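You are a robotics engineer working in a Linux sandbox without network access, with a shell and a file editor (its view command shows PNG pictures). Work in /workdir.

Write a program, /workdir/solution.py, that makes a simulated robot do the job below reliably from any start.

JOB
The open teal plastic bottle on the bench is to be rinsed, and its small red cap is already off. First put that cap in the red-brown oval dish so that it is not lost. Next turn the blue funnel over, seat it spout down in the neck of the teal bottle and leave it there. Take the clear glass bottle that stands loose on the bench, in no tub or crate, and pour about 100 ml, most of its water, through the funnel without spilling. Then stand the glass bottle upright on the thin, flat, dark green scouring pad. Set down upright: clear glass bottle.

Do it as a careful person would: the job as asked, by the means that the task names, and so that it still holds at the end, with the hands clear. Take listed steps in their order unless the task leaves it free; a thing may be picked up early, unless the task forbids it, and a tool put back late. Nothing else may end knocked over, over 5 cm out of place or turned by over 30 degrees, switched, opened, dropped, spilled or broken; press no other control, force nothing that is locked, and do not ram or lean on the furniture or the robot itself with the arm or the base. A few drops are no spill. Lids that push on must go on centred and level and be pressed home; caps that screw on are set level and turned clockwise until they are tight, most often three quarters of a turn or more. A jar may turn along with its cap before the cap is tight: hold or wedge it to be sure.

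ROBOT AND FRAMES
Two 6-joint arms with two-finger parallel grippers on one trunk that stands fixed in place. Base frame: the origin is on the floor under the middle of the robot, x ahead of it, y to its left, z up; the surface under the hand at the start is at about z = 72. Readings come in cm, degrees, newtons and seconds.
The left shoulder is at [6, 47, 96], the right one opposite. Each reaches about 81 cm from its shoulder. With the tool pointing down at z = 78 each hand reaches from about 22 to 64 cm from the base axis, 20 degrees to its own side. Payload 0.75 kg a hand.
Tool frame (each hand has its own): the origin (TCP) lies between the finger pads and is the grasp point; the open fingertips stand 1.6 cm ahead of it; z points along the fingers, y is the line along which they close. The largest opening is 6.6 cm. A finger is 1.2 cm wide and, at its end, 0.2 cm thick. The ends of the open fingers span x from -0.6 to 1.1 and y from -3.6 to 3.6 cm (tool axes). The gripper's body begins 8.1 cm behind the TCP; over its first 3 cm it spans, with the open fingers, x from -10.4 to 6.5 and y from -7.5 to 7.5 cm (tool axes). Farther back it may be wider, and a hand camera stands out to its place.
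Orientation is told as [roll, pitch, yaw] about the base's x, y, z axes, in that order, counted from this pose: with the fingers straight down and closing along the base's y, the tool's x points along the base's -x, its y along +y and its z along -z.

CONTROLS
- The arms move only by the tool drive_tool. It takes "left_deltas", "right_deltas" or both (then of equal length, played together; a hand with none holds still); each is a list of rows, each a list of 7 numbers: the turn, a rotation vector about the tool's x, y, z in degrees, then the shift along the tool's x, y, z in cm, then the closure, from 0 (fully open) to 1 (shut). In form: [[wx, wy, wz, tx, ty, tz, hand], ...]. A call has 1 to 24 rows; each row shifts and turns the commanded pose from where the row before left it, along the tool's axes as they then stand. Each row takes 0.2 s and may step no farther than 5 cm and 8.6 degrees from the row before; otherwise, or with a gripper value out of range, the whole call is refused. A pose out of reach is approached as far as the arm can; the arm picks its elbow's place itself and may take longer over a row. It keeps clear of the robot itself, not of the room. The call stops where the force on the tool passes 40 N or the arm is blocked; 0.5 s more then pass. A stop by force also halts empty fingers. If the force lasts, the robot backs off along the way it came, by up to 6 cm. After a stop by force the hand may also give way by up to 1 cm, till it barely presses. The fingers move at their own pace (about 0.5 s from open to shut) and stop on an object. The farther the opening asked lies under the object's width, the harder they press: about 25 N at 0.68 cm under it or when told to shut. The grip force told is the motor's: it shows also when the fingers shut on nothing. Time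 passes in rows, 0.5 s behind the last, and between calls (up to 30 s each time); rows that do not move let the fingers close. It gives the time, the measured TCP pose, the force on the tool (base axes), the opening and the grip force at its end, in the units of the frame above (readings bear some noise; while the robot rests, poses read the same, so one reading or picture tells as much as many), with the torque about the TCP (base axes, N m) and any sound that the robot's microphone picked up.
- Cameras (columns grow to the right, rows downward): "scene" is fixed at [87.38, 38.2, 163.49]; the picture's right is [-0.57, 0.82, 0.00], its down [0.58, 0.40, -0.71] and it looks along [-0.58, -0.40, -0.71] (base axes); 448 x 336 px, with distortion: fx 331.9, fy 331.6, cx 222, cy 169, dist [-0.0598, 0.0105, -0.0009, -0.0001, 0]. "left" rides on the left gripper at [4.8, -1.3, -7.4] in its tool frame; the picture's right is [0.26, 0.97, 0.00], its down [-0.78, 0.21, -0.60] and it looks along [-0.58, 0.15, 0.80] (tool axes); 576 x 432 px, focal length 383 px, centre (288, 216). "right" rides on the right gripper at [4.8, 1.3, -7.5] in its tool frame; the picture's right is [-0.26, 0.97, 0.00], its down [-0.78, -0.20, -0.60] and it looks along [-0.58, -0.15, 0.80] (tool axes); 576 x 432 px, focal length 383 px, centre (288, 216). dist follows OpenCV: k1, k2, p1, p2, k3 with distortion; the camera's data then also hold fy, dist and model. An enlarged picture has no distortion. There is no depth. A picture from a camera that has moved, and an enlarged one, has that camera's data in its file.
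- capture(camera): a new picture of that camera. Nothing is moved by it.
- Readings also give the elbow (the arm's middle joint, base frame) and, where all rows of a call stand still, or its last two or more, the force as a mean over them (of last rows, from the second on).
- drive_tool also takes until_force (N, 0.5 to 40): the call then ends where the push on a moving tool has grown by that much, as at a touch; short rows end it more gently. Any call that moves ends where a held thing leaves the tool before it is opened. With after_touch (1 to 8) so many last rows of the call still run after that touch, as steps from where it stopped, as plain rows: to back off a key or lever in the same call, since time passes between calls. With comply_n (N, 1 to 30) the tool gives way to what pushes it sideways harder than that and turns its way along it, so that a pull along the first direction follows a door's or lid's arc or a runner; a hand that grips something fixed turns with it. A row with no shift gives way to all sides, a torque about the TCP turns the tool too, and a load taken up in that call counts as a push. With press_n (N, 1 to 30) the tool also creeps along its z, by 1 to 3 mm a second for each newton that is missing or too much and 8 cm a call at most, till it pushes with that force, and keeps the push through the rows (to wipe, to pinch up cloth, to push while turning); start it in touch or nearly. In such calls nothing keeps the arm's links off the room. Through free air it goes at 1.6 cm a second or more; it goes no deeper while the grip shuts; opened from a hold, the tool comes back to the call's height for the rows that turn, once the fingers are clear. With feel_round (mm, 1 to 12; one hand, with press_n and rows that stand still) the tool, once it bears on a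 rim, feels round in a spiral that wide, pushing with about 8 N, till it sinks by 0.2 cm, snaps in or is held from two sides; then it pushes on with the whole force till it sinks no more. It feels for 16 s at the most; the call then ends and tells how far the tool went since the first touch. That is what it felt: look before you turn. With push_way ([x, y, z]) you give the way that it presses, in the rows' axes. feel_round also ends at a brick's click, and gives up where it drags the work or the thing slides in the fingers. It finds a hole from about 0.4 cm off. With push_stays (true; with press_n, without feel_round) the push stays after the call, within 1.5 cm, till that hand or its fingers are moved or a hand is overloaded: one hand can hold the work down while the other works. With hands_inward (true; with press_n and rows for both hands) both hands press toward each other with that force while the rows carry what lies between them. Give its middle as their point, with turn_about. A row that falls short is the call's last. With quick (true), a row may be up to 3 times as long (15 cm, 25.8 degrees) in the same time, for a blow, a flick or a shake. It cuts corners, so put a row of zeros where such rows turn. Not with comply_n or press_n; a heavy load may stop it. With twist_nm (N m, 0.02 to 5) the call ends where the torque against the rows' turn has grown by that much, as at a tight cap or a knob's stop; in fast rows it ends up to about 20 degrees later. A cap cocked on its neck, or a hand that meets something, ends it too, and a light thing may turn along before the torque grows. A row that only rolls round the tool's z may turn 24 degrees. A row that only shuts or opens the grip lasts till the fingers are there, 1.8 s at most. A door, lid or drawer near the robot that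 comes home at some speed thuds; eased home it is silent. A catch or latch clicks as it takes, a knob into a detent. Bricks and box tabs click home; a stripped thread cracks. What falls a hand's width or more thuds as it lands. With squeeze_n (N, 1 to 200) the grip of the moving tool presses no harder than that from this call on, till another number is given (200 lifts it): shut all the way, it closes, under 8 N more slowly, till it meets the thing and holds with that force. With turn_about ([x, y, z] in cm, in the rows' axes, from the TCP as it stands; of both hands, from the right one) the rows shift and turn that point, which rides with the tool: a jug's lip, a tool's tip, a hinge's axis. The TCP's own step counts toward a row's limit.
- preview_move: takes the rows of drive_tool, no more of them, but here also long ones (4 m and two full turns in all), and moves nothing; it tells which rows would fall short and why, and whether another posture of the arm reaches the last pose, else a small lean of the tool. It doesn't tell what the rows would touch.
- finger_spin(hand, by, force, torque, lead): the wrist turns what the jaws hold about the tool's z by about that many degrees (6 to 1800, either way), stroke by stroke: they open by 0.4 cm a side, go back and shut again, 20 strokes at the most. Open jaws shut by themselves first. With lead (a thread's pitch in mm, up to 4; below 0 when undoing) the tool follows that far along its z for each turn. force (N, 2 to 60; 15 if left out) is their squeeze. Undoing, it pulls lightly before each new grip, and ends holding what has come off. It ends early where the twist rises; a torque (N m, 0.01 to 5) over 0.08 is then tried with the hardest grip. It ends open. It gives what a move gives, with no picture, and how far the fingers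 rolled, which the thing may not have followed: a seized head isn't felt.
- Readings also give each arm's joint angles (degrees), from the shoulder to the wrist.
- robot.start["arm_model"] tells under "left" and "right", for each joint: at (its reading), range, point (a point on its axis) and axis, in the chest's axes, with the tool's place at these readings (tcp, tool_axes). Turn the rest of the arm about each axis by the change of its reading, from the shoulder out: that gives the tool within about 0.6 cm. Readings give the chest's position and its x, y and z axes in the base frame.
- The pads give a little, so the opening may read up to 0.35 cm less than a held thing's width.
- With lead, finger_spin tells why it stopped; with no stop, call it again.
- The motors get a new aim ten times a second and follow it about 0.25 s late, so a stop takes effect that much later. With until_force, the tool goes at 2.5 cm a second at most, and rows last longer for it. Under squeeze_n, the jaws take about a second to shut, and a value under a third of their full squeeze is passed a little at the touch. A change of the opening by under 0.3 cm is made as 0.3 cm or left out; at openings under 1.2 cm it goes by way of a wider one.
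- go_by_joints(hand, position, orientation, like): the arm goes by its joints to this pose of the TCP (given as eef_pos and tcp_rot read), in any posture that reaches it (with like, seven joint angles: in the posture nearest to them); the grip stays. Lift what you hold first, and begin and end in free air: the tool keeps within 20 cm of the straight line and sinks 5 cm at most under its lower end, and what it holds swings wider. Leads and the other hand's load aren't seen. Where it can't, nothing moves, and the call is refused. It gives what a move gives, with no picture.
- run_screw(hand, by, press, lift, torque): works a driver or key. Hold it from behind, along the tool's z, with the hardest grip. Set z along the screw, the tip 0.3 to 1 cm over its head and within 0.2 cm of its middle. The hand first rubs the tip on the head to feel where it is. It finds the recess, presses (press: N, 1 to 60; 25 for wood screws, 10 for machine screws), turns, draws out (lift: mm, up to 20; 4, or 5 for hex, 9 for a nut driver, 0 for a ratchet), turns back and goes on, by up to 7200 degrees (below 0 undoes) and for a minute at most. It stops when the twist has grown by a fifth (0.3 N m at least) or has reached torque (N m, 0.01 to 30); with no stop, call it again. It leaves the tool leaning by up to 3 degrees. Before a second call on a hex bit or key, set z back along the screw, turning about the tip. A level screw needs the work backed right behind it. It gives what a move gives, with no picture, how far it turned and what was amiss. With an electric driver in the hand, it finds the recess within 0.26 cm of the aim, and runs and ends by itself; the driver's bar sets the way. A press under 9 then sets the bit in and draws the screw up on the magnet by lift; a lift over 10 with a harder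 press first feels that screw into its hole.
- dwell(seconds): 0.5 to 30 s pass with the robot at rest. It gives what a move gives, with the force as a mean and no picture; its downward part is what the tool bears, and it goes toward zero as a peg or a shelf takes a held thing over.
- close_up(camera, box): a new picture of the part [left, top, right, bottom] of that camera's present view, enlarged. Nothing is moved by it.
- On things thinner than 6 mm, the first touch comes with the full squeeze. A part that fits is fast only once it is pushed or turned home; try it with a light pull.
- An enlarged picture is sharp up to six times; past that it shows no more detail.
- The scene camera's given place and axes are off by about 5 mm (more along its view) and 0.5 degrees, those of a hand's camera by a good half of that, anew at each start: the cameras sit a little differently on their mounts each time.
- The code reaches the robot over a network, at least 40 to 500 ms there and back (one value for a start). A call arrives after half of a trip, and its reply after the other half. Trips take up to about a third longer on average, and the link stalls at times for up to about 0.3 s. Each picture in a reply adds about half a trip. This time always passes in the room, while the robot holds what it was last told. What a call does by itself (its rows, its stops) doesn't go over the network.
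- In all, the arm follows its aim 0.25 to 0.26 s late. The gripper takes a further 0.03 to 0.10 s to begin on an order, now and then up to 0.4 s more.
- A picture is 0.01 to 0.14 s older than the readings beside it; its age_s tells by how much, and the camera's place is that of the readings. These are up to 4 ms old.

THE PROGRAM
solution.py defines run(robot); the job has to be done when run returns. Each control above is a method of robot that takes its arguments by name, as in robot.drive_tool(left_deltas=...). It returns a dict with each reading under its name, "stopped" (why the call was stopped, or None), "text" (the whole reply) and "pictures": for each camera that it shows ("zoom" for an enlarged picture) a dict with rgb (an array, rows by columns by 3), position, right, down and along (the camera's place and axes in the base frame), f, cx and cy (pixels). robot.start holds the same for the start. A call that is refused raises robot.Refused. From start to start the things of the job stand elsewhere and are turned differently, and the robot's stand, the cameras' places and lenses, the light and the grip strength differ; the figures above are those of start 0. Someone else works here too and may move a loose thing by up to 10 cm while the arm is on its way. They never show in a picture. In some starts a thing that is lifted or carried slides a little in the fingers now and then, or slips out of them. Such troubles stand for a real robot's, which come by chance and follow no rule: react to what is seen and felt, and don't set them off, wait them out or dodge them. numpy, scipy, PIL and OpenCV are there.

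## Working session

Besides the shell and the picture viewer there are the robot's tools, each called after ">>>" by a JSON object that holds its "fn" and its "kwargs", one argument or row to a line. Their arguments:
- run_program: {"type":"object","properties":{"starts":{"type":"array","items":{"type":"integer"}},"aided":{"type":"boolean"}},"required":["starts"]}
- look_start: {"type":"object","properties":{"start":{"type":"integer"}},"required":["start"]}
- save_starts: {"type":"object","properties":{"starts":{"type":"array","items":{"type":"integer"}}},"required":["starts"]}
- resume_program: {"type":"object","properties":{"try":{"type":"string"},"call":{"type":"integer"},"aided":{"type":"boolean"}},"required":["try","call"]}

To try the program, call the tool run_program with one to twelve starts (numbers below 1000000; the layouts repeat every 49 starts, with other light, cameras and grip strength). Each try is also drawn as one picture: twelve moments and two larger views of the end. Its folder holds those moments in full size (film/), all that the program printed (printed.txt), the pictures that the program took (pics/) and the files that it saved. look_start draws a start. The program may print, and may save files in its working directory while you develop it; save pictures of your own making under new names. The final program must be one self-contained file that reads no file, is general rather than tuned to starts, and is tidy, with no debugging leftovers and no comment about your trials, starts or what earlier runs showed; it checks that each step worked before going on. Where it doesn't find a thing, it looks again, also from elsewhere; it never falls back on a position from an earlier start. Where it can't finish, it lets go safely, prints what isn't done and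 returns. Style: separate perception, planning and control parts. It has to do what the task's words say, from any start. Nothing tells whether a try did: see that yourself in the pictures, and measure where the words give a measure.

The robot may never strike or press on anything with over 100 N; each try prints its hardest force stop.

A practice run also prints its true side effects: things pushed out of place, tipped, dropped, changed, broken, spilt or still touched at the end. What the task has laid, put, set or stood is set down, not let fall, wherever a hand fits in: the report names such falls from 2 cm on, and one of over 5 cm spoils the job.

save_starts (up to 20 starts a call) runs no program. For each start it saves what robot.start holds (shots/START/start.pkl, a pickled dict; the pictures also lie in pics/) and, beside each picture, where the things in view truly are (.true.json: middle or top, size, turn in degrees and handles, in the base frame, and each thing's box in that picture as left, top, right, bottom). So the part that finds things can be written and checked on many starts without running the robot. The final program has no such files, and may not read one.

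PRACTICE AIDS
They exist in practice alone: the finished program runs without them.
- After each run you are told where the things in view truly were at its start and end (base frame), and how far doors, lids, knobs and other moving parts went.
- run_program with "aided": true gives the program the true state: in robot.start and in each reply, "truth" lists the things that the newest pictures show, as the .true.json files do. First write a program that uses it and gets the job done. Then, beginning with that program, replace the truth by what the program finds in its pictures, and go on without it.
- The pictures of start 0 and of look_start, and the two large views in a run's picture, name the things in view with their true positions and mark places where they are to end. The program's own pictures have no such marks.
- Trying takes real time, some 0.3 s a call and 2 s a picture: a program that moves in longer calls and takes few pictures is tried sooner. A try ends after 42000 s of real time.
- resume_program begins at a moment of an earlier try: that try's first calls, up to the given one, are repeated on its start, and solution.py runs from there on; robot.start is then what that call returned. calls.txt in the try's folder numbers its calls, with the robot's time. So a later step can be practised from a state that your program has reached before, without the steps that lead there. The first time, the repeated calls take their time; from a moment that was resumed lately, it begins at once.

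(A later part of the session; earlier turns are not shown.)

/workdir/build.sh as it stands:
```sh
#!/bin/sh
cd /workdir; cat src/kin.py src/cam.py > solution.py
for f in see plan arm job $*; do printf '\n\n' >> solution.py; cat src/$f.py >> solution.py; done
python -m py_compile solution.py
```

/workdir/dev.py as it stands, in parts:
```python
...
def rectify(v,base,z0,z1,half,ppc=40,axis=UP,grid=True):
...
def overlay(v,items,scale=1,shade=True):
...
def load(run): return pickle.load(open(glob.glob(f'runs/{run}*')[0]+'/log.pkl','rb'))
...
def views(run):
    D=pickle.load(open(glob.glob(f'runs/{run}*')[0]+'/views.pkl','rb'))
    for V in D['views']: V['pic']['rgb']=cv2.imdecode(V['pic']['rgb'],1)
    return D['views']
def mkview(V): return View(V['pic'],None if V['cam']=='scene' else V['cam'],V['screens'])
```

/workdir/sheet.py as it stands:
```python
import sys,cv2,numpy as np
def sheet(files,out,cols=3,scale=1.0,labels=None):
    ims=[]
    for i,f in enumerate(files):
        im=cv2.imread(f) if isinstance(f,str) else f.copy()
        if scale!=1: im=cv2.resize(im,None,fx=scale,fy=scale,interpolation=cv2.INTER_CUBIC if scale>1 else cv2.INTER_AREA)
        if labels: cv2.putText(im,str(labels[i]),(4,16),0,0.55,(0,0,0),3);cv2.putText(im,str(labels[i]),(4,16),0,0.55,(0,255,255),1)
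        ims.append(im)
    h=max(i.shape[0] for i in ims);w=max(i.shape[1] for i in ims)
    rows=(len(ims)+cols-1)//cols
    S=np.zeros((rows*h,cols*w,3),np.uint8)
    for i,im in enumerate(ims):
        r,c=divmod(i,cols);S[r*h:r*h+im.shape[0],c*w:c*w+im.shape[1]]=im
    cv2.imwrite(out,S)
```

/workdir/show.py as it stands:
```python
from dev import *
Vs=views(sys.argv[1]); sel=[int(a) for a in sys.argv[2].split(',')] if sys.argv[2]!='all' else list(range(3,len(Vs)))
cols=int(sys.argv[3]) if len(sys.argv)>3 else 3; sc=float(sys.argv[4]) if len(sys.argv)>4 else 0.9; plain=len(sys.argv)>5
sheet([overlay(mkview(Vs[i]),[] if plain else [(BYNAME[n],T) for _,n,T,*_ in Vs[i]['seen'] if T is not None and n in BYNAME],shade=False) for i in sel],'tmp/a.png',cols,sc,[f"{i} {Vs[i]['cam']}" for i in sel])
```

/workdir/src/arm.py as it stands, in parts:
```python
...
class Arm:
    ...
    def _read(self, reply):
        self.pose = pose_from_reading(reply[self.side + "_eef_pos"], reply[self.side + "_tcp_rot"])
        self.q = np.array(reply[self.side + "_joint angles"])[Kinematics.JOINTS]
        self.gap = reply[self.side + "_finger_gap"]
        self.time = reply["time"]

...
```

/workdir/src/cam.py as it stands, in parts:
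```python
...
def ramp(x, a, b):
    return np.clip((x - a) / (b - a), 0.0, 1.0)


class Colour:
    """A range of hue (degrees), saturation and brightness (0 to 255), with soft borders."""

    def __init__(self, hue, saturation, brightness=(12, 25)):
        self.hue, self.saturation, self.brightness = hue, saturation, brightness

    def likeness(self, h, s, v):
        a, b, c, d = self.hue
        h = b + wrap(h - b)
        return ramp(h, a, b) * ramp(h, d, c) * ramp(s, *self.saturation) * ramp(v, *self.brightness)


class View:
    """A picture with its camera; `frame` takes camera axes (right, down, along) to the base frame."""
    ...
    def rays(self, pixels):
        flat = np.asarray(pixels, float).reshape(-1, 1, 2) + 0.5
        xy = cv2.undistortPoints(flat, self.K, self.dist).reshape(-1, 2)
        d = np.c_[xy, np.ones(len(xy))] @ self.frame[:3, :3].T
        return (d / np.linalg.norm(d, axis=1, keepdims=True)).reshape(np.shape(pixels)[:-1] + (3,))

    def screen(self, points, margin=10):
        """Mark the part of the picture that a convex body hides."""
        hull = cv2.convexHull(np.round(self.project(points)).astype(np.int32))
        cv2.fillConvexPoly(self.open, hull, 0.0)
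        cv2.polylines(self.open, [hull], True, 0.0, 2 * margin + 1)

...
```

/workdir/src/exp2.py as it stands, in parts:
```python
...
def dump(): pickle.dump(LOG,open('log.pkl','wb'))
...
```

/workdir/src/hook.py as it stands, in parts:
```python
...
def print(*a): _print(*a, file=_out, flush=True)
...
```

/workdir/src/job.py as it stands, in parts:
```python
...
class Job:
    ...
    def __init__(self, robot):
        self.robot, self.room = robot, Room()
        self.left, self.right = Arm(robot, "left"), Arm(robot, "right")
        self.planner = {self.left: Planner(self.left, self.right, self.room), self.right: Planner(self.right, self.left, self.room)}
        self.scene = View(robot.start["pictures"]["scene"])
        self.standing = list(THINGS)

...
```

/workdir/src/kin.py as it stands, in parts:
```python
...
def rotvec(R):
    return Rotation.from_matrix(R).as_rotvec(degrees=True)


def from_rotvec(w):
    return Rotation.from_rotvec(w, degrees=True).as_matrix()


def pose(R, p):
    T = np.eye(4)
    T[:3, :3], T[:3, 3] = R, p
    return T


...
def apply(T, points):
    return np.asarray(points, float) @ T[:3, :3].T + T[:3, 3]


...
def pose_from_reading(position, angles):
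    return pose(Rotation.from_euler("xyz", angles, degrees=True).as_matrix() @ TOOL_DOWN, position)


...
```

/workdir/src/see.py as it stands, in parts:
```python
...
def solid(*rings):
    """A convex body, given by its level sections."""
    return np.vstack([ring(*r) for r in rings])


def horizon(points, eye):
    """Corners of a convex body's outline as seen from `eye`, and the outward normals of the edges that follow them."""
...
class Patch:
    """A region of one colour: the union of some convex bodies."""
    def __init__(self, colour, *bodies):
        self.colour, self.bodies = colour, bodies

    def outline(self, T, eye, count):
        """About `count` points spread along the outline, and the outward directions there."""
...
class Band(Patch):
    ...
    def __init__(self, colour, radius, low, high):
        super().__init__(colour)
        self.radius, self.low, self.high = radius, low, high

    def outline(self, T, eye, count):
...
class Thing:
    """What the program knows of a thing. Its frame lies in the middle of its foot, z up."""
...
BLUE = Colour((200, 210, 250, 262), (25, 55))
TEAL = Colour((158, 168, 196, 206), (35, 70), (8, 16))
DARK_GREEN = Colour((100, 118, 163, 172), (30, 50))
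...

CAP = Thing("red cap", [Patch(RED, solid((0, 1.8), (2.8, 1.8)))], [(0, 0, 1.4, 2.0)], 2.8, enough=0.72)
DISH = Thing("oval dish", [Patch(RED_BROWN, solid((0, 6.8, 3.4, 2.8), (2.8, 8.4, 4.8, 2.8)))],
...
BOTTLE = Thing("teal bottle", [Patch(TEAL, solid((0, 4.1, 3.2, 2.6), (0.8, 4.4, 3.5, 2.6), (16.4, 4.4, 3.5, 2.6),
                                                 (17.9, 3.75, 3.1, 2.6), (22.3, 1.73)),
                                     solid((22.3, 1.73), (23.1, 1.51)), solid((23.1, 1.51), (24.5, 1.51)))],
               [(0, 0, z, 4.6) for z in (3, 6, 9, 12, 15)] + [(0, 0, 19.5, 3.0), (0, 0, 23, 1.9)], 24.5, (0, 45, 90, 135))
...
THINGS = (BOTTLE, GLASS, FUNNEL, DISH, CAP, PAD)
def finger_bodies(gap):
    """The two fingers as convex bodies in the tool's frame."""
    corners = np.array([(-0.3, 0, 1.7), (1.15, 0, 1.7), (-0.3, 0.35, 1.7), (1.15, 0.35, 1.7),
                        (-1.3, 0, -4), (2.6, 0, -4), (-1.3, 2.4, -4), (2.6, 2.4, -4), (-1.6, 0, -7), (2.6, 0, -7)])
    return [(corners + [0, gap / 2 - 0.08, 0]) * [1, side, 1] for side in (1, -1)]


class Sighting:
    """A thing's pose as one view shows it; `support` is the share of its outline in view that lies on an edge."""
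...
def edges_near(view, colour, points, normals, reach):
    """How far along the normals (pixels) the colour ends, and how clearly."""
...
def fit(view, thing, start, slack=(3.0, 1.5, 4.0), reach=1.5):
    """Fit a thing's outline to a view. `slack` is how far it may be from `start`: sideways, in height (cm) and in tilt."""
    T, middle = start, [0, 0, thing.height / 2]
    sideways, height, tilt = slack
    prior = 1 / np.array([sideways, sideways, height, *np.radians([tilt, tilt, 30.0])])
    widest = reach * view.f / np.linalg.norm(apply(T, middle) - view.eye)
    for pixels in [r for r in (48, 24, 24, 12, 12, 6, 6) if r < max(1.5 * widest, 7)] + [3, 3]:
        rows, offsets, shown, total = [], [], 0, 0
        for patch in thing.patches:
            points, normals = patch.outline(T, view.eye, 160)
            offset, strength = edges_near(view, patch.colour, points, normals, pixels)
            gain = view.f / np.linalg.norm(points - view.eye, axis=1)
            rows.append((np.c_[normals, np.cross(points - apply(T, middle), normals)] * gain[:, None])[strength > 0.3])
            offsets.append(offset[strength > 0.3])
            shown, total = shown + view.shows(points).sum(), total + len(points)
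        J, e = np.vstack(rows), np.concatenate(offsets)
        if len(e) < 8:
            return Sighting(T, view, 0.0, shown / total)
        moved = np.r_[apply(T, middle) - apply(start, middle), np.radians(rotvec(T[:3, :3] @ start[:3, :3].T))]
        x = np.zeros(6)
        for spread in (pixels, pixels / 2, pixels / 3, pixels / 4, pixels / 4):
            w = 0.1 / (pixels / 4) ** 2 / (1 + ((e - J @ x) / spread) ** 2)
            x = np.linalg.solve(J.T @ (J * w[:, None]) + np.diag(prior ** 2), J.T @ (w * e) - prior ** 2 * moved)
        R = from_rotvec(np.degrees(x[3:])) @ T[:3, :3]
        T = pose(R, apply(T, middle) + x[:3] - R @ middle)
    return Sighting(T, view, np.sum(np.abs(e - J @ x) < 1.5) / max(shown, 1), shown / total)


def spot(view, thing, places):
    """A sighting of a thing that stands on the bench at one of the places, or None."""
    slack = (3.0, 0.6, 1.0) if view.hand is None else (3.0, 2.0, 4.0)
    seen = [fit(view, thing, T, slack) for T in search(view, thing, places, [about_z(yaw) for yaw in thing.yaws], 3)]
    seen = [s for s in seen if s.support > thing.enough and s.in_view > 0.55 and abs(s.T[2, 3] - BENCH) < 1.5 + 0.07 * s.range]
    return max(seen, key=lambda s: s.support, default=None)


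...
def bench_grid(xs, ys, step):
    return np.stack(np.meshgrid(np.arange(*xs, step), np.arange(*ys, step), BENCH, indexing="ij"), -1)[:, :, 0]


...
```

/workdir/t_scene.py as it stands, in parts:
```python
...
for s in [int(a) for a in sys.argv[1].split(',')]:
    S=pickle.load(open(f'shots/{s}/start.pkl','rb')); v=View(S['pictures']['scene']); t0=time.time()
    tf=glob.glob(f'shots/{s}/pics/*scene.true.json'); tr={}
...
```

View /workdir/tmp/a.png

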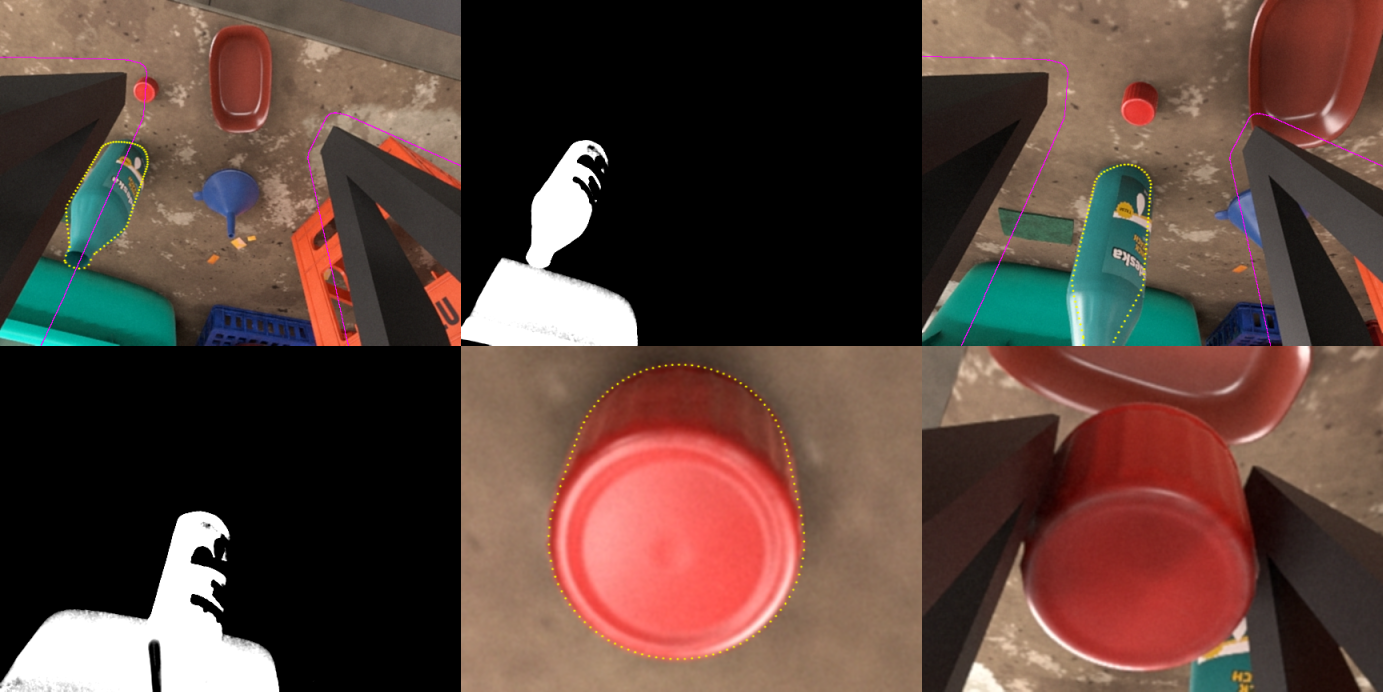

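```bash
cd /workdir; cat > tmp/t.py <<'E'
import sys; sys.path.insert(0,'/workdir')
from dev import *
G=bench_grid((17,75),(-52,52),1.0).reshape(-1,3)
acc={'left':[],'right':[]}; lay={}
for s in range(49):
    S=pickle.load(open(f'shots/{s}/start.pkl','rb')); v=View(S['pictures']['scene'])
    for c in acc: acc[c].append(S['pictures'][c]['rgb'].max(-1))
    out=f'{s:2d}'; lay[s]={}
    for th in THINGS:
        t=spot(v,th,G)
        if t is None: out+=f' {th.name[:4]}:-'; continue
        lay[s][th.name]=t.T; before=v.open.copy()
        for b in th.patches[0].bodies: v.screen(apply(t.T,b),0)
        if th is BOTTLE:
            m=cv2.erode(before-v.open,np.ones((3,3)))>0; h,sa,b=v.hsv; ok=(h>160)&(h<200)
            out+=f' bottle S {np.percentile(sa[m&ok],[10,50,95]).astype(int)} h {np.median(h[m&ok]):.0f} tub S {np.percentile(sa[ok&(v.open>0)&(sa>120)],[25,50,75]).astype(int)} h {np.median(h[ok&(v.open>0)&(sa>120)]):.0f}'
    if s%2==0 or ':-' in out: print(out)
pickle.dump(lay,open('tmp/lay.pkl','wb'))
ims=[]
for c in acc:
    p=dict(S['pictures'][c]); p['rgb']=np.repeat(np.clip(np.median(acc[c],0)*1.5,0,255).astype(np.uint8)[...,None],3,-1)
    T=pose_from_reading(S[c+'_eef_pos'],S[c+'_tcp_rot']); v=View(p)
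    for b in finger_bodies(6.59): v.screen(apply(T,b),0)
    ims.append(overlay(v,[]))
sheet(ims,'tmp/a.png',2,1)
E
python tmp/t.py
```

```text
 0 bottle S [ 90 148 175] h 177 tub S [198 221 248] h 174
 2 bottle S [ 66 158 173] h 180 tub S [204 236 251] h 174 glas:-
 4 bottle S [124 152 175] h 171 tub S [180 208 244] h 171 oval:-
 6 bottle S [101 159 189] h 179 tub S [194 218 236] h 175
 8 bottle S [ 75 169 192] h 181 tub S [202 226 249] h 177
10 bottle S [ 91 162 182] h 183 tub S [205 242 253] h 176
12 bottle S [ 77 159 179] h 183 tub S [184 209 224] h 178
13 bottle S [ 41 155 185] h 182 tub S [171 229 252] h 175 glas:- scou:-
14 bottle S [ 81 142 168] h 179 tub S [219 251 254] h 176 glas:-
16 bottle S [108 146 168] h 174 tub S [187 222 250] h 172
17 bottle S [ 89 167 192] h 185 tub S [209 248 253] h 179 glas:- oval:- red :-
18 bottle S [105 156 173] h 177 tub S [207 249 253] h 175
20 bottle S [ 89 145 171] h 177 tub S [163 189 220] h 174
21 bottle S [ 75 139 162] h 180 tub S [186 220 243] h 177 oval:-
22 bottle S [ 70 153 176] h 179 tub S [203 249 253] h 174 scou:-
24 bottle S [ 95 147 181] h 178 tub S [219 242 253] h 175
26 bottle S [ 97 164 196] h 179 tub S [187 213 238] h 175
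27 bottle S [ 80 150 189] h 180 tub S [194 220 238] h 177 glas:-
28 bottle S [ 90 154 185] h 176 tub S [170 199 214] h 176
30 bottle S [105 164 183] h 178 tub S [180 208 227] h 176 glas:-
32 bottle S [102 164 185] h 179 tub S [193 229 252] h 174
34 bottle S [107 165 178] h 182 tub S [177 209 234] h 178
36 bottle S [ 93 154 179] h 177 tub S [212 251 254] h 176
38 bottle S [ 97 159 183] h 180 tub S [189 211 227] h 176
40 bottle S [120 167 191] h 176 tub S [220 243 252] h 173
41 bottle S [ 98 164 181] h 182 tub S [227 252 254] h 177 scou:-
42 bottle S [ 87 151 170] h 182 tub S [203 244 252] h 175
44 bottle S [ 96 171 198] h 184 tub S [182 205 222] h 179 glas:- funn:-
45 bottle S [111 154 180] h 172 tub S [214 247 253] h 172 red :-
46 bottle S [ 87 151 172] h 182 tub S [222 252 254] h 175
48 bottle S [113 150 169] h 175 tub S [189 214 251] h 171
```

View /workdir/tmp/a.png

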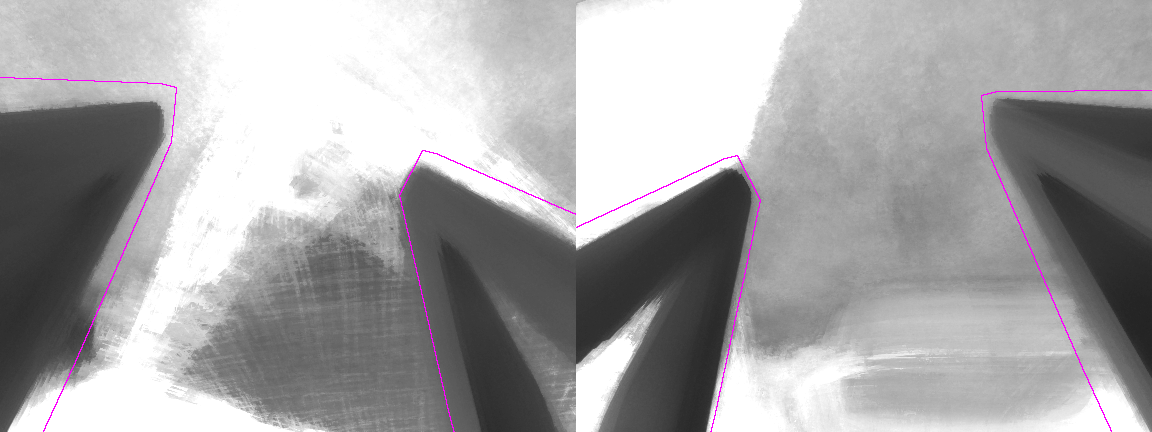

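```bash
cd /workdir; python - <<'E'
s=open('src/cam.py').read()
s=s.replace("def screen(self, points, margin=10):","def screen(self, points, margin=3):")
s=s.replace("""    def __init__(self, hue, saturation, brightness=(12, 25)):
        self.hue, self.saturation, self.brightness = hue, saturation, brightness
""","""    def __init__(self, hue, saturation, brightness=(12, 25), too_vivid=(300, 301)):
        self.hue, self.saturation, self.brightness, self.too_vivid = hue, saturation, brightness, too_vivid
""").replace("""        return ramp(h, a, b) * ramp(h, d, c) * ramp(s, *self.saturation) * ramp(v, *self.brightness)
""","""        vivid = ramp(s, *self.too_vivid) * ramp(v, 30, 60)
        return ramp(h, a, b) * ramp(h, d, c) * ramp(s, *self.saturation) * ramp(v, *self.brightness) * (1 - vivid)
""")
open('src/cam.py','w').write(s)
s=open('src/see.py').read()
s=s.replace("TEAL = Colour((158, 168, 196, 206), (35, 70), (8, 16))","TEAL = Colour((156, 166, 196, 206), (30, 60), (8, 16), too_vivid=(185, 235))")
s=s.replace("solid((0, 1.8), (2.8, 1.8))","solid((0, 1.8), (2.55, 1.78), (2.8, 1.6))")
s=s.replace("np.radians([tilt, tilt, 30.0])","np.radians([tilt, tilt, 30.0 if len(thing.yaws) > 1 else 0.01])")
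s=s.replace("""        rows, offsets, shown, total = [], [], 0, 0
""","""        rows, offsets, shown, total = [], [], 0, 0
        centre = apply(T, middle)
""")
s=s.replace("np.cross(points - apply(T, middle), normals)]","np.cross(points - centre, normals) @ start[:3, :3]]")
s=s.replace("moved = np.r_[apply(T, middle) - apply(start, middle), np.radians(rotvec(T[:3, :3] @ start[:3, :3].T))]","moved = np.r_[centre - apply(start, middle), np.radians(rotvec(start[:3, :3].T @ T[:3, :3]))]")
s=s.replace("""        R = from_rotvec(np.degrees(x[3:])) @ T[:3, :3]
        T = pose(R, apply(T, middle) + x[:3] - R @ middle)
    return Sighting(T, view, np.sum(np.abs(e - J @ x) < 1.5) / max(shown, 1), shown / total)
""","""        R = start[:3, :3] @ from_rotvec(np.degrees(moved[3:] + x[3:]))
        T = pose(R, centre + x[:3] - R @ middle)
    tolerance = 1.2 + 0.04 * np.linalg.norm(J[:, :3], axis=1)
    return Sighting(T, view, np.sum(np.abs(e - J @ x) < tolerance) / max(shown, 1), shown / total)
""")
open('src/see.py','w').write(s)
E
./build.sh hook
```

```text
(no output)
```

>>> {"fn": "run_program", "kwargs": {
  "starts": [16],
  "aided": true
}}

```text
start 16: the program crashed; ended at 117 s after 87 calls; force stops 1, the hardest at 40 N; side effects: funnel is still touched; bleach bottle is still touched; picture: runs/014_start16/film.png
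truly, at the start (base frame, cm): lid middle [37.0, 5.0, 73.4], turned -90.0 degrees; soap dish middle [32.0, 19.5, 73.5], turned 15.0 degrees; funnel middle [55.2, 22.7, 78.2], turned -68.0 degrees; thick bleach bottle middle [51.7, 3.0, 85.1], turned -157.0 degrees; dirty bottle middle [50.5, -32.2, 83.4], turned 0.0 degrees; scouring pad middle [66.1, -13.7, 72.3], its own corners [[62.5, -6.5, 72.3], [60.7, -18.9, 72.3], [69.4, -20.7, 72.5], [71.1, -8.3, 72.3]], 100% lying open
truly, at the end (base frame, cm): lid middle [33.4, 20.0, 73.8], turned -59.0 degrees; soap dish middle [32.0, 19.5, 73.5], turned 15.0 degrees; funnel middle [51.1, 3.9, 101.9], turned 124.0 degrees; thick bleach bottle middle [51.9, 2.9, 85.1], turned -157.0 degrees; dirty bottle middle [50.5, -32.2, 83.4], turned 0.0 degrees; scouring pad middle [66.1, -13.7, 72.3], its own corners [[62.5, -6.5, 72.3], [60.7, -18.9, 72.3], [69.4, -20.7, 72.5], [71.1, -8.3, 72.3]], 100% lying open; label scrap middle [68.8, 29.0, 72.0], its own corners [[68.9, 30.9, 72.0], [66.9, 28.6, 72.0], [68.8, 27.1, 72.0], [70.7, 29.4, 72.0]], 100% lying open; label scrap middle [75.5, 24.4, 72.0], its own corners [[73.8, 24.2, 72.0], [76.6, 23.2, 72.0], [77.2, 24.7, 72.0], [74.3, 25.7, 72.0]], 100% lying open
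Traceback (most recent call last):
  File "solution.py", line 1044, in run
    try: _run(_ROBOT[0])
         ~~~~^^^^^^^^^^^
  File "solution.py", line 986, in run
    job.seat_funnel()
    ~~~~~~~~~~~~~~~^^
  File "solution.py", line 1029, in g
    r = _ROBOT[0]; print(f'[{r.t:.0f}s c{r.n}] {name}', *[getattr(x, 'side', getattr(x, 'name', '')) for x in a]); return f(self, *a, **k)
                                                                                                                          ~^^^^^^^^^^^^^^^
  File "solution.py", line 971, in seat_funnel
    arm.glide(pose(R, at + offset + height * UP - R @ at) @ arm.pose, speed=0.8, within=0.15)
    ~~~~~~~~~^^^^^^^^^^^^^^^^^^^^^^^^^^^^^^^^^^^^^^^^^^^^^^^^^^^^^^^^^^^^^^^^^^^^^^^^^^^^^^^^
  File "solution.py", line 738, in glide
    self._step([T], speed, **options)
    ~~~~~~~~~~^^^^^^^^^^^^^^^^^^^^^^^
  File "solution.py", line 725, in _step
    self.follow(path, speed, **options)
    ~~~~~~~~~~~^^^^^^^^^^^^^^^^^^^^^^^^
  File "solution.py", line 707, in follow
    self._drive([self.kin.forward(q) for q in joints], **options)
    ~~~~~~~~~~~^^^^^^^^^^^^^^^^^^^^^^^^^^^^^^^^^^^^^^^^^^^^^^^^^^
  File "solution.py", line 690, in _drive
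    raise Stopped(reply["stopped"])
<run_path>.Stopped: stopped in row 6 (left hand): the force on the tool passed its limit at 40 N (the readings are from after the stop); the commanded pose is now the measured one
```

```bash
cd /workdir; sed -n '/seat_funnel/,$p' runs/014*/trace.txt
```

```text
[56s c42] seat_funnel
[56s c42] pick left funnel    
[56s c42] inspect left funnel
  plan left (array([ 43.,  15.,  90., -14.,  67.,  62.]), array([12.1, 25.6, 22.4, 25.5, 16.1])) 0.1s
  v14 c44 left spot funnel: [56.2  23.76 72.8 ] ax [-0.06 -0.04  1.  ] sup 0.69 vis 1.00 err [1.38 0.13]
  plan left (array([ 55.,  53.,  91., -88.,  79., 142.]), array([ 3.1, 28.7,  5. , 11.1, 16.9])) 0.1s
[64s c45] close_in left funnel  
  v15 c47 left track funnel: NONE
[66s c48] inspect left funnel
  plan left (array([ 44.,  27.,  73., -15.,  77.,  77.]), array([ 7. , 22.5, 22.4, 27.7, 15.2])) 0.1s
  v16 c50 left spot funnel: [54.49 30.84 72.85] ax [-0.05 -0.02  1.  ] sup 0.78 vis 1.00 err [1.58 0.22]
  plan left (array([ 50.,  56.,  82., -76.,  89., 139.]), array([ 3.1, 29.5,  5. , 14.4, 13.7])) 0.1s
[74s c51] close_in left funnel  
  v17 c53 left track funnel: [53.89 28.35 72.48] ax [-0.05 -0.02  1.  ] sup 0.98 vis 0.44 
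  v18 c55 left track funnel: [53.97 28.47 72.47] ax [-0.06 -0.03  1.  ] sup 0.99 vis 0.46 
  v19 c57 left track funnel: [53.9  28.74 72.33] ax [-0.06 -0.04  1.  ] sup 0.90 vis 0.47 
gap 1.6
  plan left (array([  58.,   40.,   74., -112.,   68.,  -59.]), array([23.1, 15.6, 21.8, 21.7, 16.7])) 0.1s
q [  58.3   39.5   73.7 -111.5   67.6  -59.2] [  58.37   40.14   73.9  -112.21   67.83  -59.15]
  plan right (array([ 33.,  19.,  74.,  30.,  59., -51.]), array([14.8,  4.2, 31.8, 33.7, 28.4])) 0.1s
  v20 c69 right track funnel: [ 53.23   3.25 114.38] ax [-0.05  0.07 -1.  ] sup 0.69 vis 0.79 
  v20 c69 right track teal bottle: [51.35  3.78 71.59] ax [ 0.02 -0.02  1.  ] sup 1.00 vis 0.35 
   offset [-0.74 -0.77 -5.84] [-0.05  0.07 -1.  ] [ 0.02 -0.02  1.  ]
  v21 c70 scene track funnel: [ 54.68   6.91 114.1 ] ax [-0.07 -0.04 -1.  ] sup 0.82 vis 1.00 
  v21 c70 scene track teal bottle: [51.91  3.7  71.63] ax [ 0.01 -0.01  1.  ] sup 0.77 vis 0.74 
   offset [-1.69 -2.91 -5.51] [-0.07 -0.04 -1.  ] [ 0.01 -0.01  1.  ]
offset [-1.25 -2.37 -4.96]
  v22 c73 right track funnel: [ 52.17   2.95 112.08] ax [-0.04 -0.04 -1.  ] sup 0.52 vis 1.00 
  v22 c73 right track teal bottle: [51.16  3.48 71.94] ax [ 0.02 -0.02  1.  ] sup 0.98 vis 0.34 
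   offset [-0.03  0.59 -3.17] [-0.04 -0.04 -1.  ] [ 0.02 -0.02  1.  ]
  v23 c74 scene track funnel: [ 53.25   5.43 111.69] ax [-0.04 -0.1  -0.99] sup 0.81 vis 1.00 
  v23 c74 scene track teal bottle: [51.65  3.46 71.4 ] ax [ 0.01 -0.01  1.  ] sup 0.75 vis 0.75 
   offset [-0.88 -0.86 -3.36] [-0.04 -0.1  -0.99] [ 0.01 -0.01  1.  ]
offset [-0.31 -0.25 -2.71]
  v24 c77 right track funnel: [ 51.43   1.36 110.76] ax [-0.01  0.04 -1.  ] sup 0.51 vis 1.00 
  v24 c77 right track teal bottle: [51.15  3.44 71.97] ax [ 0.02 -0.02  1.  ] sup 0.98 vis 0.35 
   offset [ 0.43  1.22 -1.8 ] [-0.01  0.04 -1.  ] [ 0.02 -0.02  1.  ]
  v25 c78 scene track funnel: [ 52.6    4.31 110.04] ax [-0.01 -0.03 -1.  ] sup 0.85 vis 1.00 
  v25 c78 scene track teal bottle: [51.53  3.3  71.09] ax [ 0.   -0.01  1.  ] sup 0.73 vis 0.76 
   offset [-0.9  -0.84 -1.95] [-0.01 -0.03 -1.  ] [ 0.   -0.01  1.  ]
offset [-0.05 -0.04 -1.07]
  v26 c84 right track funnel: [ 51.94   3.31 108.18] ax [-0.02 -0.02 -1.  ] sup 0.75 vis 1.00 
  v26 c84 right track teal bottle: [51.2   3.35 71.92] ax [ 0.02 -0.02  1.  ] sup 0.80 vis 0.37 
   offset [-0.04 -0.31  0.72] [-0.02 -0.02 -1.  ] [ 0.02 -0.02  1.  ]
  v27 c85 scene track funnel: [ 52.51   4.52 108.13] ax [-0.   -0.06 -1.  ] sup 0.82 vis 1.00 
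  v27 c85 scene track teal bottle: [51.19  2.99 70.71] ax [ 0.01 -0.01  1.  ] sup 0.73 vis 0.75 
   offset [-0.99 -1.   -0.44] [-0.   -0.06 -1.  ] [ 0.01 -0.01  1.  ]
offset [ 0.02 -0.09  0.61]
STOP 87 stopped in row 6 (left hand): the force on the tool passed its limit at 40 N (the readings are from after the stop); the commanded pose is now the measured one
```

```bash
cd /workdir; python show.py 014 20,22,24,26,21,27 3 0.9
```

```text
(no output)
```

View /workdir/tmp/a.png

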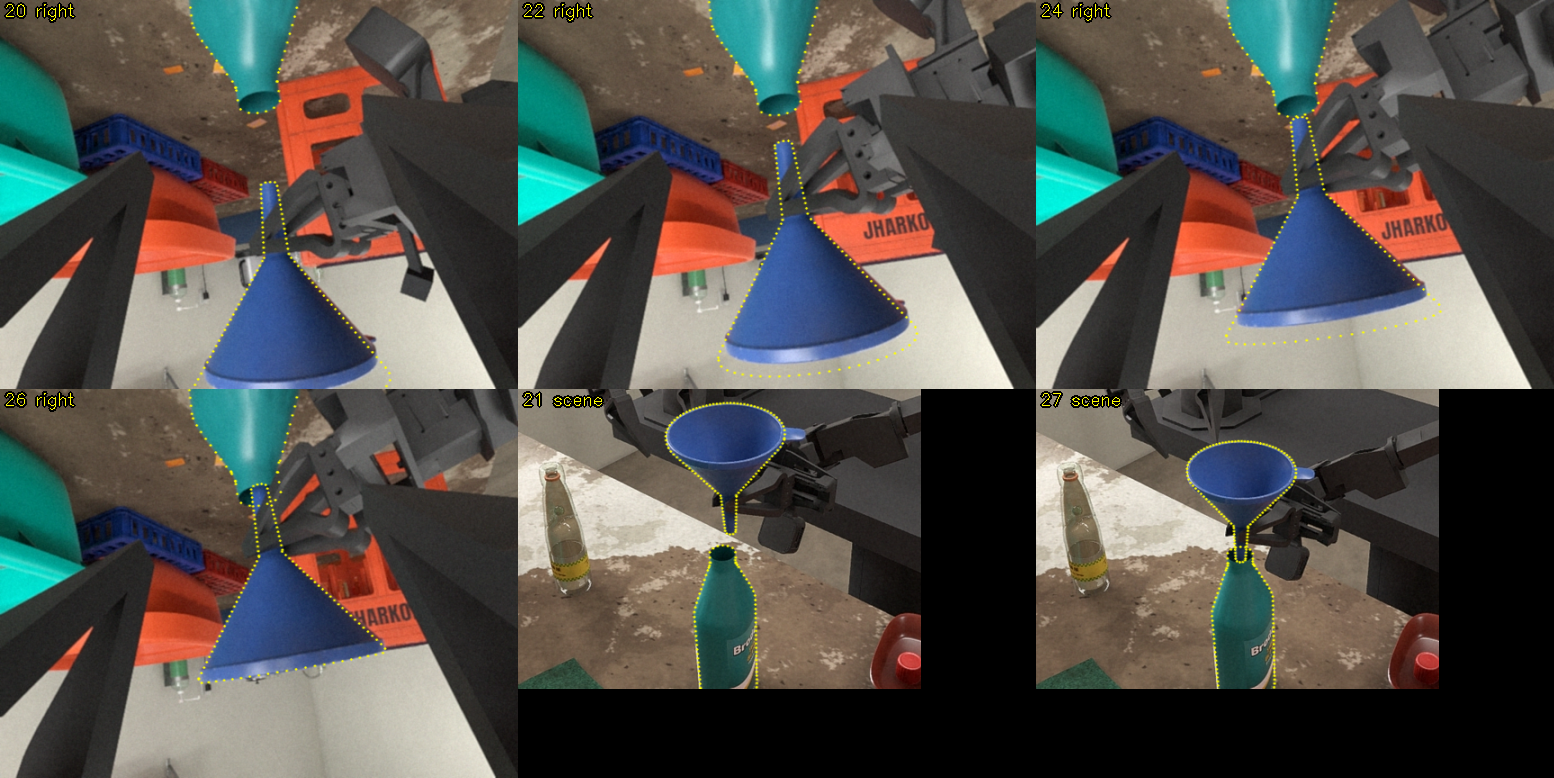

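```bash
cd /workdir; ls runs/014*/film; python - <<'E'
from dev import *
Vs=views('014')
a=Vs[26]['pic']['rgb'][0:240,200:520,::-1]; b=Vs[27]['pic']['rgb'][110:260,150:350,::-1]; c=Vs[20]['pic']['rgb'][0:340,240:560,::-1]
g=lambda im,s: cv2.resize(((im/255.)**0.6*255).astype(np.uint8),None,fx=s,fy=s,interpolation=cv2.INTER_CUBIC)
sheet([g(a,2.4)[::-1,::-1],g(b,3.8)],'tmp/a.png',2,1)
E
tail -12 runs/014*/calls.txt
```

```text
00_0s.png
01_10s.png
02_22s.png
03_27s.png
04_39s.png
05_50s.png
06_64s.png
07_75s.png
08_86s.png
09_94s.png
10_108s.png
11_117s.png
76 108.3 s drive_tool
77 108.4 s capture
78 108.5 s close_up
79 110.5 s drive_tool
80 111.4 s drive_tool
81 112.4 s drive_tool
82 113.2 s drive_tool
83 114.0 s drive_tool
84 114.0 s capture
85 114.2 s close_up
86 115.3 s drive_tool
87 117.2 s drive_tool
```

View /workdir/tmp/a.png

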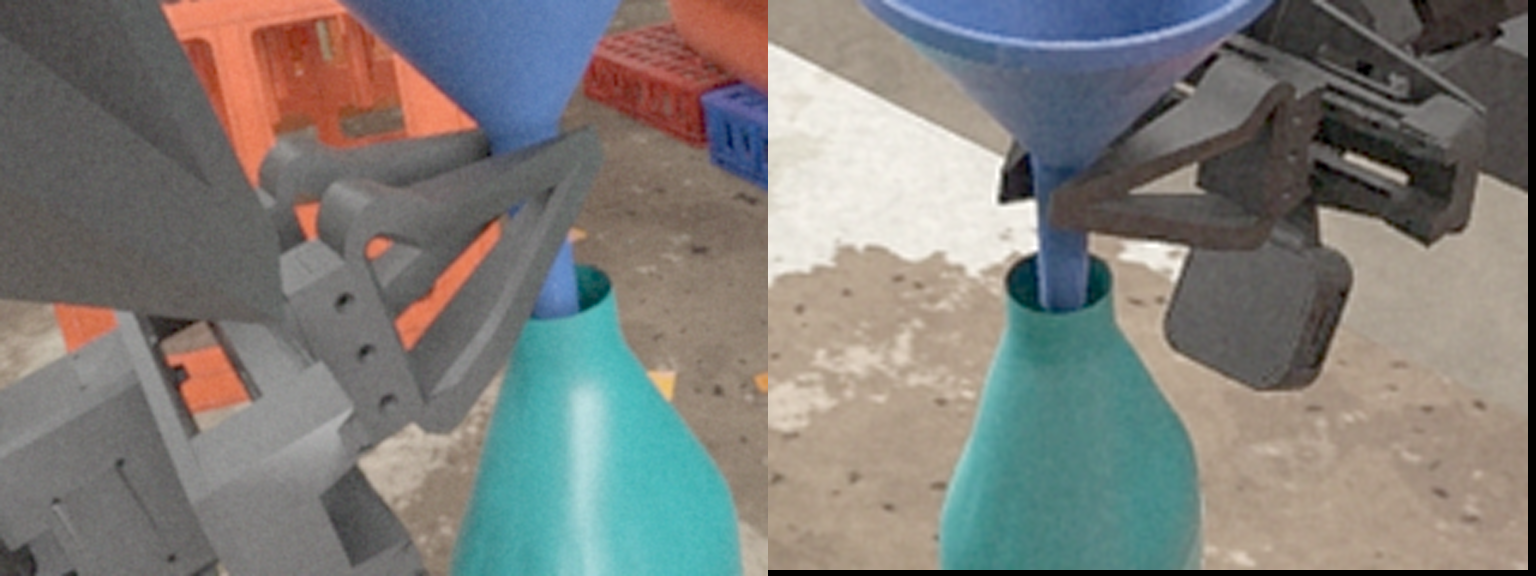

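```bash
cd /workdir; cat > src/e6.py <<'E'
def run(robot):
    np.set_printoptions(precision=2,suppress=True)
    s=robot.start
    T=pose_from_reading(s['left_eef_pos'],s['left_tcp_rot']); print(T[:3],s['left_ft_force'],s['left_ft_torque'],s['left_finger_gap'])
    r=robot.drive_tool(left_deltas=[[0,0,0,0,0,0,1]]*3); print(r['text'][:600])
    robot.capture(camera='left')
E
cat src/kin.py src/cam.py src/e6.py > solution.py
```

```text
(no output)
```

>>> {"fn": "resume_program", "kwargs": {
  "try": "014_start16",
  "call": 86,
  "aided": true
}}

```text
start 16: the program ran to its end; ended at 117 s after 2 calls; force stops 0; side effects: funnel is still touched; bleach bottle is still touched; picture: runs/015_start16/film.png
truly, at the start (base frame, cm): lid middle [37.0, 5.0, 73.4], turned -90.0 degrees; soap dish middle [32.0, 19.5, 73.5], turned 15.0 degrees; funnel middle [55.2, 22.7, 78.2], turned -68.0 degrees; thick bleach bottle middle [51.7, 3.0, 85.1], turned -157.0 degrees; dirty bottle middle [50.5, -32.2, 83.4], turned 0.0 degrees; scouring pad middle [66.1, -13.7, 72.3], its own corners [[62.5, -6.5, 72.3], [60.7, -18.9, 72.3], [69.4, -20.7, 72.5], [71.1, -8.3, 72.3]], 100% lying open
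truly, at the end (base frame, cm): lid middle [33.4, 20.0, 73.8], turned -59.0 degrees; soap dish middle [32.0, 19.5, 73.5], turned 15.0 degrees; funnel middle [51.2, 4.1, 101.8], turned 124.0 degrees; thick bleach bottle middle [51.9, 3.0, 85.1], turned -157.0 degrees; dirty bottle middle [50.5, -32.2, 83.4], turned 0.0 degrees; scouring pad middle [66.1, -13.7, 72.3], its own corners [[62.5, -6.5, 72.3], [60.7, -18.9, 72.3], [69.4, -20.7, 72.5], [71.1, -8.3, 72.3]], 100% lying open; label scrap middle [68.8, 29.0, 72.0], its own corners [[68.9, 30.9, 72.0], [66.9, 28.6, 72.0], [68.8, 27.1, 72.0], [70.7, 29.4, 72.0]], 100% lying open; label scrap middle [75.5, 24.4, 72.0], its own corners [[73.8, 24.2, 72.0], [76.6, 23.2, 72.0], [77.2, 24.7, 72.0], [74.3, 25.7, 72.0]], 100% lying open
[[ -0.22   0.03   0.98  50.97]
 [  0.03  -1.     0.04   1.36]
 [  0.98   0.04   0.22 100.56]] [-11.6, 16.2, 29.1] [-0.38, 0.64, -0.24] 1.5
time: 116.5
left_eef_pos: [50.98, 1.37, 100.56]
left_tcp_rot: [170.1, 77.1, -7.7]
left_ft_force: [-11.7, 14.7, 29.6]
left_mean force: [-11.92, 15.19, 28.97]
left_ft_torque: [-0.37, 0.66, -0.22]
left_finger_gap: 1.5
left_gripper_force: 23.6
left_joint angles: [61.2, 49.9, 0.0, 69.1, -114.7, 74.4, -52.3]
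left_elbow: [18.91, 23.49, 110.81]
right_eef_pos: [47.35, -9.69, 105.52]
right_tcp_rot: [0.3, -40.0, 75.0]
right_ft_force: [-1.7, -0.8, 0.9]
right_mean force: [-1.32, -0.96, 0.93]
right_ft_torque: [0.07, 0.0, -0.04]
right_finger_gap: 6.59
right_gripper_force: 0.1
right_joint angles: [33.2, 19.3,
```

```bash
cd /workdir
cat > calib.py <<'E'
from dev import *
from scipy.optimize import least_squares
def sdist(thing,T,eye,rays):
    return np.min([(rays@horizon(apply(T,b),eye)[1].T).max(1) for b in thing.patches[0].bodies],0)
def calibrate(make,p,data,rounds=3,reach=(12,6,3),sp=None):
    p=np.array(p,float); p0=p.copy(); Ts=[T for _,T in data]; vs=[v for v,_ in data]
    for r in reach:
        th=make(p); Ts=[fit(v,th,T,(3,3,6),1.5 if r==reach[0] else 0.3).T for v,T in zip(vs,Ts)]; rays=[]
        for v,T in zip(vs,Ts):
            P,N=th.patches[0].outline(T,v.eye,200); o,s=edges_near(v,th.patches[0].colour,P,N,r)
            d=(P-v.eye); d=d+N*(o*np.linalg.norm(d,axis=1)/v.f)[:,None]; d=d[s>0.4]; rays.append(d/np.linalg.norm(d,axis=1,keepdims=True))
        n=len(p); mk=lambda x,k: Ts[k]@pose(from_rotvec(x[n+6*k+3:n+6*k+6]),x[n+6*k:n+6*k+3])
        def f(x):
            th=make(x[:n]); return np.concatenate([sdist(th,mk(x,k),v.eye,rays[k])*v.f for k,v in enumerate(vs)]+[x[n:]*0.1,(x[:n]-p0)*0.3])
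        x=least_squares(f,np.r_[p,np.zeros(6*len(vs))],loss='soft_l1',f_scale=0.6,diff_step=None,max_nfev=10,jac=lambda x:(lambda f0:np.stack([(f(x+0.005*e)-f0)/0.005 for e in np.eye(len(x))],1))(f(x))).x
        p=x[:n]; Ts=[mk(x,k) for k in range(len(vs))]; print(p,np.median(np.abs(f(x))))
    return p,Ts
E
cat > tmp/t.py <<'E'
import sys; sys.path.insert(0,'/workdir')
from calib import *
Vs=views('014'); ids=[16,17,19,20,22,24,26,21,25]
data=[(mkview(Vs[i]),[s[2] for s in Vs[i]['seen'] if s[1]=='funnel'][0]) for i in ids]
make=lambda p: Thing('funnel',[Patch(BLUE,solid((0,p[0]),(p[1],p[0]),(p[2],p[3])),solid((p[2],p[3]),(p[4],p[5])),solid((p[4],p[5]),(12.5,p[6])))],[(0,0,0,1)],12.5)
p,Ts=calibrate(make,[5.75,0.7,7.0,1.15,7.8,0.8,0.57],data)
th=make(p); print([round(fit(v,th,T,(3,3,6),.3).support,2) for (v,_),T in zip(data,Ts)]); 
for T in Ts: print(T[:3,3],T[:3,2])
sheet([rectify(data[k][0],Ts[k][:3,3],-1,13.5,7,40,Ts[k][:3,2]) for k in (4,6)]+[overlay(data[4][0],[(th,Ts[4])])],'tmp/a.png',3,0.9)
E
python tmp/t.py
```

```text
[5.87 0.03 6.78 1.17 7.55 0.78 0.55] 1.0350402610879885
[ 5.83 -0.11  6.71  1.15  7.45  0.76  0.56] 0.7039401870035278
[ 5.87 -0.24  6.51  1.27  7.23  0.83  0.59] 0.763102719499487
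[np.float64(0.77), np.float64(0.97), np.float64(0.88), np.float64(0.76), np.float64(0.75), np.float64(0.77), np.float64(0.72), np.float64(0.86), np.float64(0.9)]
[54.61 31.2  72.92] [-0.06 -0.05  1.  ]
[54.04 28.54 72.82] [-0.03  0.01  1.  ]
[53.8  28.6  72.62] [-0.04  0.    1.  ]
[ 54.53   6.46 113.8 ] [-0.09 -0.04 -1.  ]
[ 52.91   4.9  111.42] [-0.06 -0.1  -0.99]
[ 52.33   3.75 109.83] [-0.03 -0.02 -1.  ]
[ 52.1    3.73 107.81] [-0.03 -0.04 -1.  ]
[ 54.02   6.33 113.38] [-0.07 -0.04 -1.  ]
[ 52.     3.77 109.28] [-0.01 -0.04 -1.  ]
```

View /workdir/tmp/a.png

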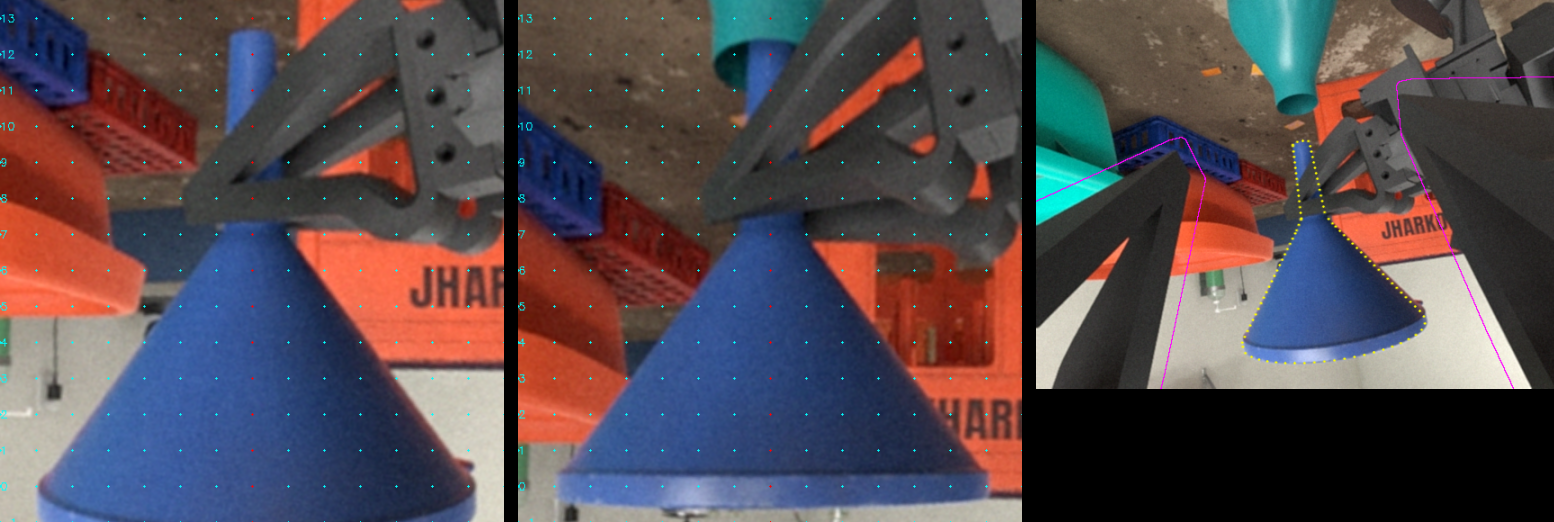

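```bash
cd /workdir; cat > tmp/t.py <<'E'
import sys; sys.path.insert(0,'/workdir')
from calib import *
Vs=views('014'); ids=[16,17,19,20,22,24,26,21,25]
data=[(mkview(Vs[i]),[s[2] for s in Vs[i]['seen'] if s[1]=='funnel'][0]) for i in ids]
make=lambda p: Thing('funnel',[Patch(BLUE,solid((0,5.75),(0.7,5.75),(p[0],p[1])),solid((p[0],p[1]),(7.6,p[2])),solid((7.6,p[2]),(12.5,p[3])))],[(0,0,0,1)],12.5)
p,Ts=calibrate(make,[7.0,1.1,0.8,0.56],data,reach=(12,6,3,3))
th=make(p); print([round(fit(v,th,T,(3,3,6),.3).support,2) for (v,_),T in zip(data,Ts)]); 
for T in Ts: print(T[:3,3],T[:3,2],apply(T,[0,0,12.5]))
sheet([overlay(data[k][0],[(th,Ts[k])],2,False)[a:a+560,b:b+520] for k,a,b in ((0,0,300),(4,280,400),(6,180,380))],'tmp/a.png',3,1)
E
python tmp/t.py
cat > src/e6.py <<'E'
import pickle
def run(robot):
    np.set_printoptions(precision=2,suppress=True)
    s=robot.start; LOG=[]
    def snap(tag):
        r=robot.capture(camera='right'); LOG.append(dict(tag=tag,cam='right',pic=r['pictures']['right']))
        print(tag,r['left_eef_pos'],r['left_finger_gap'],[(t['centre'],t['size']) for t in r['truth'] if t['name']=='funnel'])
    robot.drive_tool(left_deltas=[[0,0,0,.5,0,0,1]]*3); snap('up')
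    for w in (1.8,2.4,3.0,3.6,4.2,4.8,5.4,6.0,6.6):
        robot.drive_tool(left_deltas=[[0,0,0,0,0,0,1-(w-.3)/6.6],[0,0,0,0,0,0,max(0,1-w/6.6)]])
        if w in (2.4,3.6,4.8,6.6): snap(w)
    robot.drive_tool(left_deltas=[[0,0,0,0,0,-1,0]]*9); snap('out')
    pickle.dump(LOG,open('log.pkl','wb'))
E
cat src/kin.py src/cam.py src/e6.py > solution.py
```

```text
[5.1  2.42 0.75 0.56] 1.0352078174394461
[3.35 3.54 0.74 0.56] 0.7942602907187586
[2.84 3.95 0.75 0.58] 0.41471120062427697
[2.45 4.23 0.75 0.58] 0.3886725457794663
[np.float64(0.75), np.float64(0.98), np.float64(0.89), np.float64(0.74), np.float64(0.68), np.float64(0.71), np.float64(0.75), np.float64(0.87), np.float64(0.89)]
[54.43 30.93 72.83] [-0.04 -0.02  1.  ] [53.9  30.65 85.32]
[53.01 27.19 72.27] [-0.    0.05  1.  ] [53.01 27.8  84.76]
[53.25 27.62 72.  ] [-0.02  0.02  1.  ] [52.97 27.93 84.5 ]
[ 54.49   6.3  114.08] [-0.09 -0.03 -1.  ] [ 53.4    5.94 101.64]
[ 52.8    4.68 111.68] [-0.05 -0.09 -0.99] [52.17  3.51 99.25]
[ 52.25   3.56 110.06] [-0.03 -0.03 -1.  ] [51.9   3.24 97.57]
[ 52.03   3.65 108.09] [-0.02 -0.04 -1.  ] [51.8   3.18 95.6 ]
[ 54.38   6.67 114.04] [-0.05 -0.02 -1.  ] [ 53.77   6.38 101.56]
[ 52.43   4.15 109.99] [ 0.01 -0.02 -1.  ] [52.5   3.91 97.5 ]
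```

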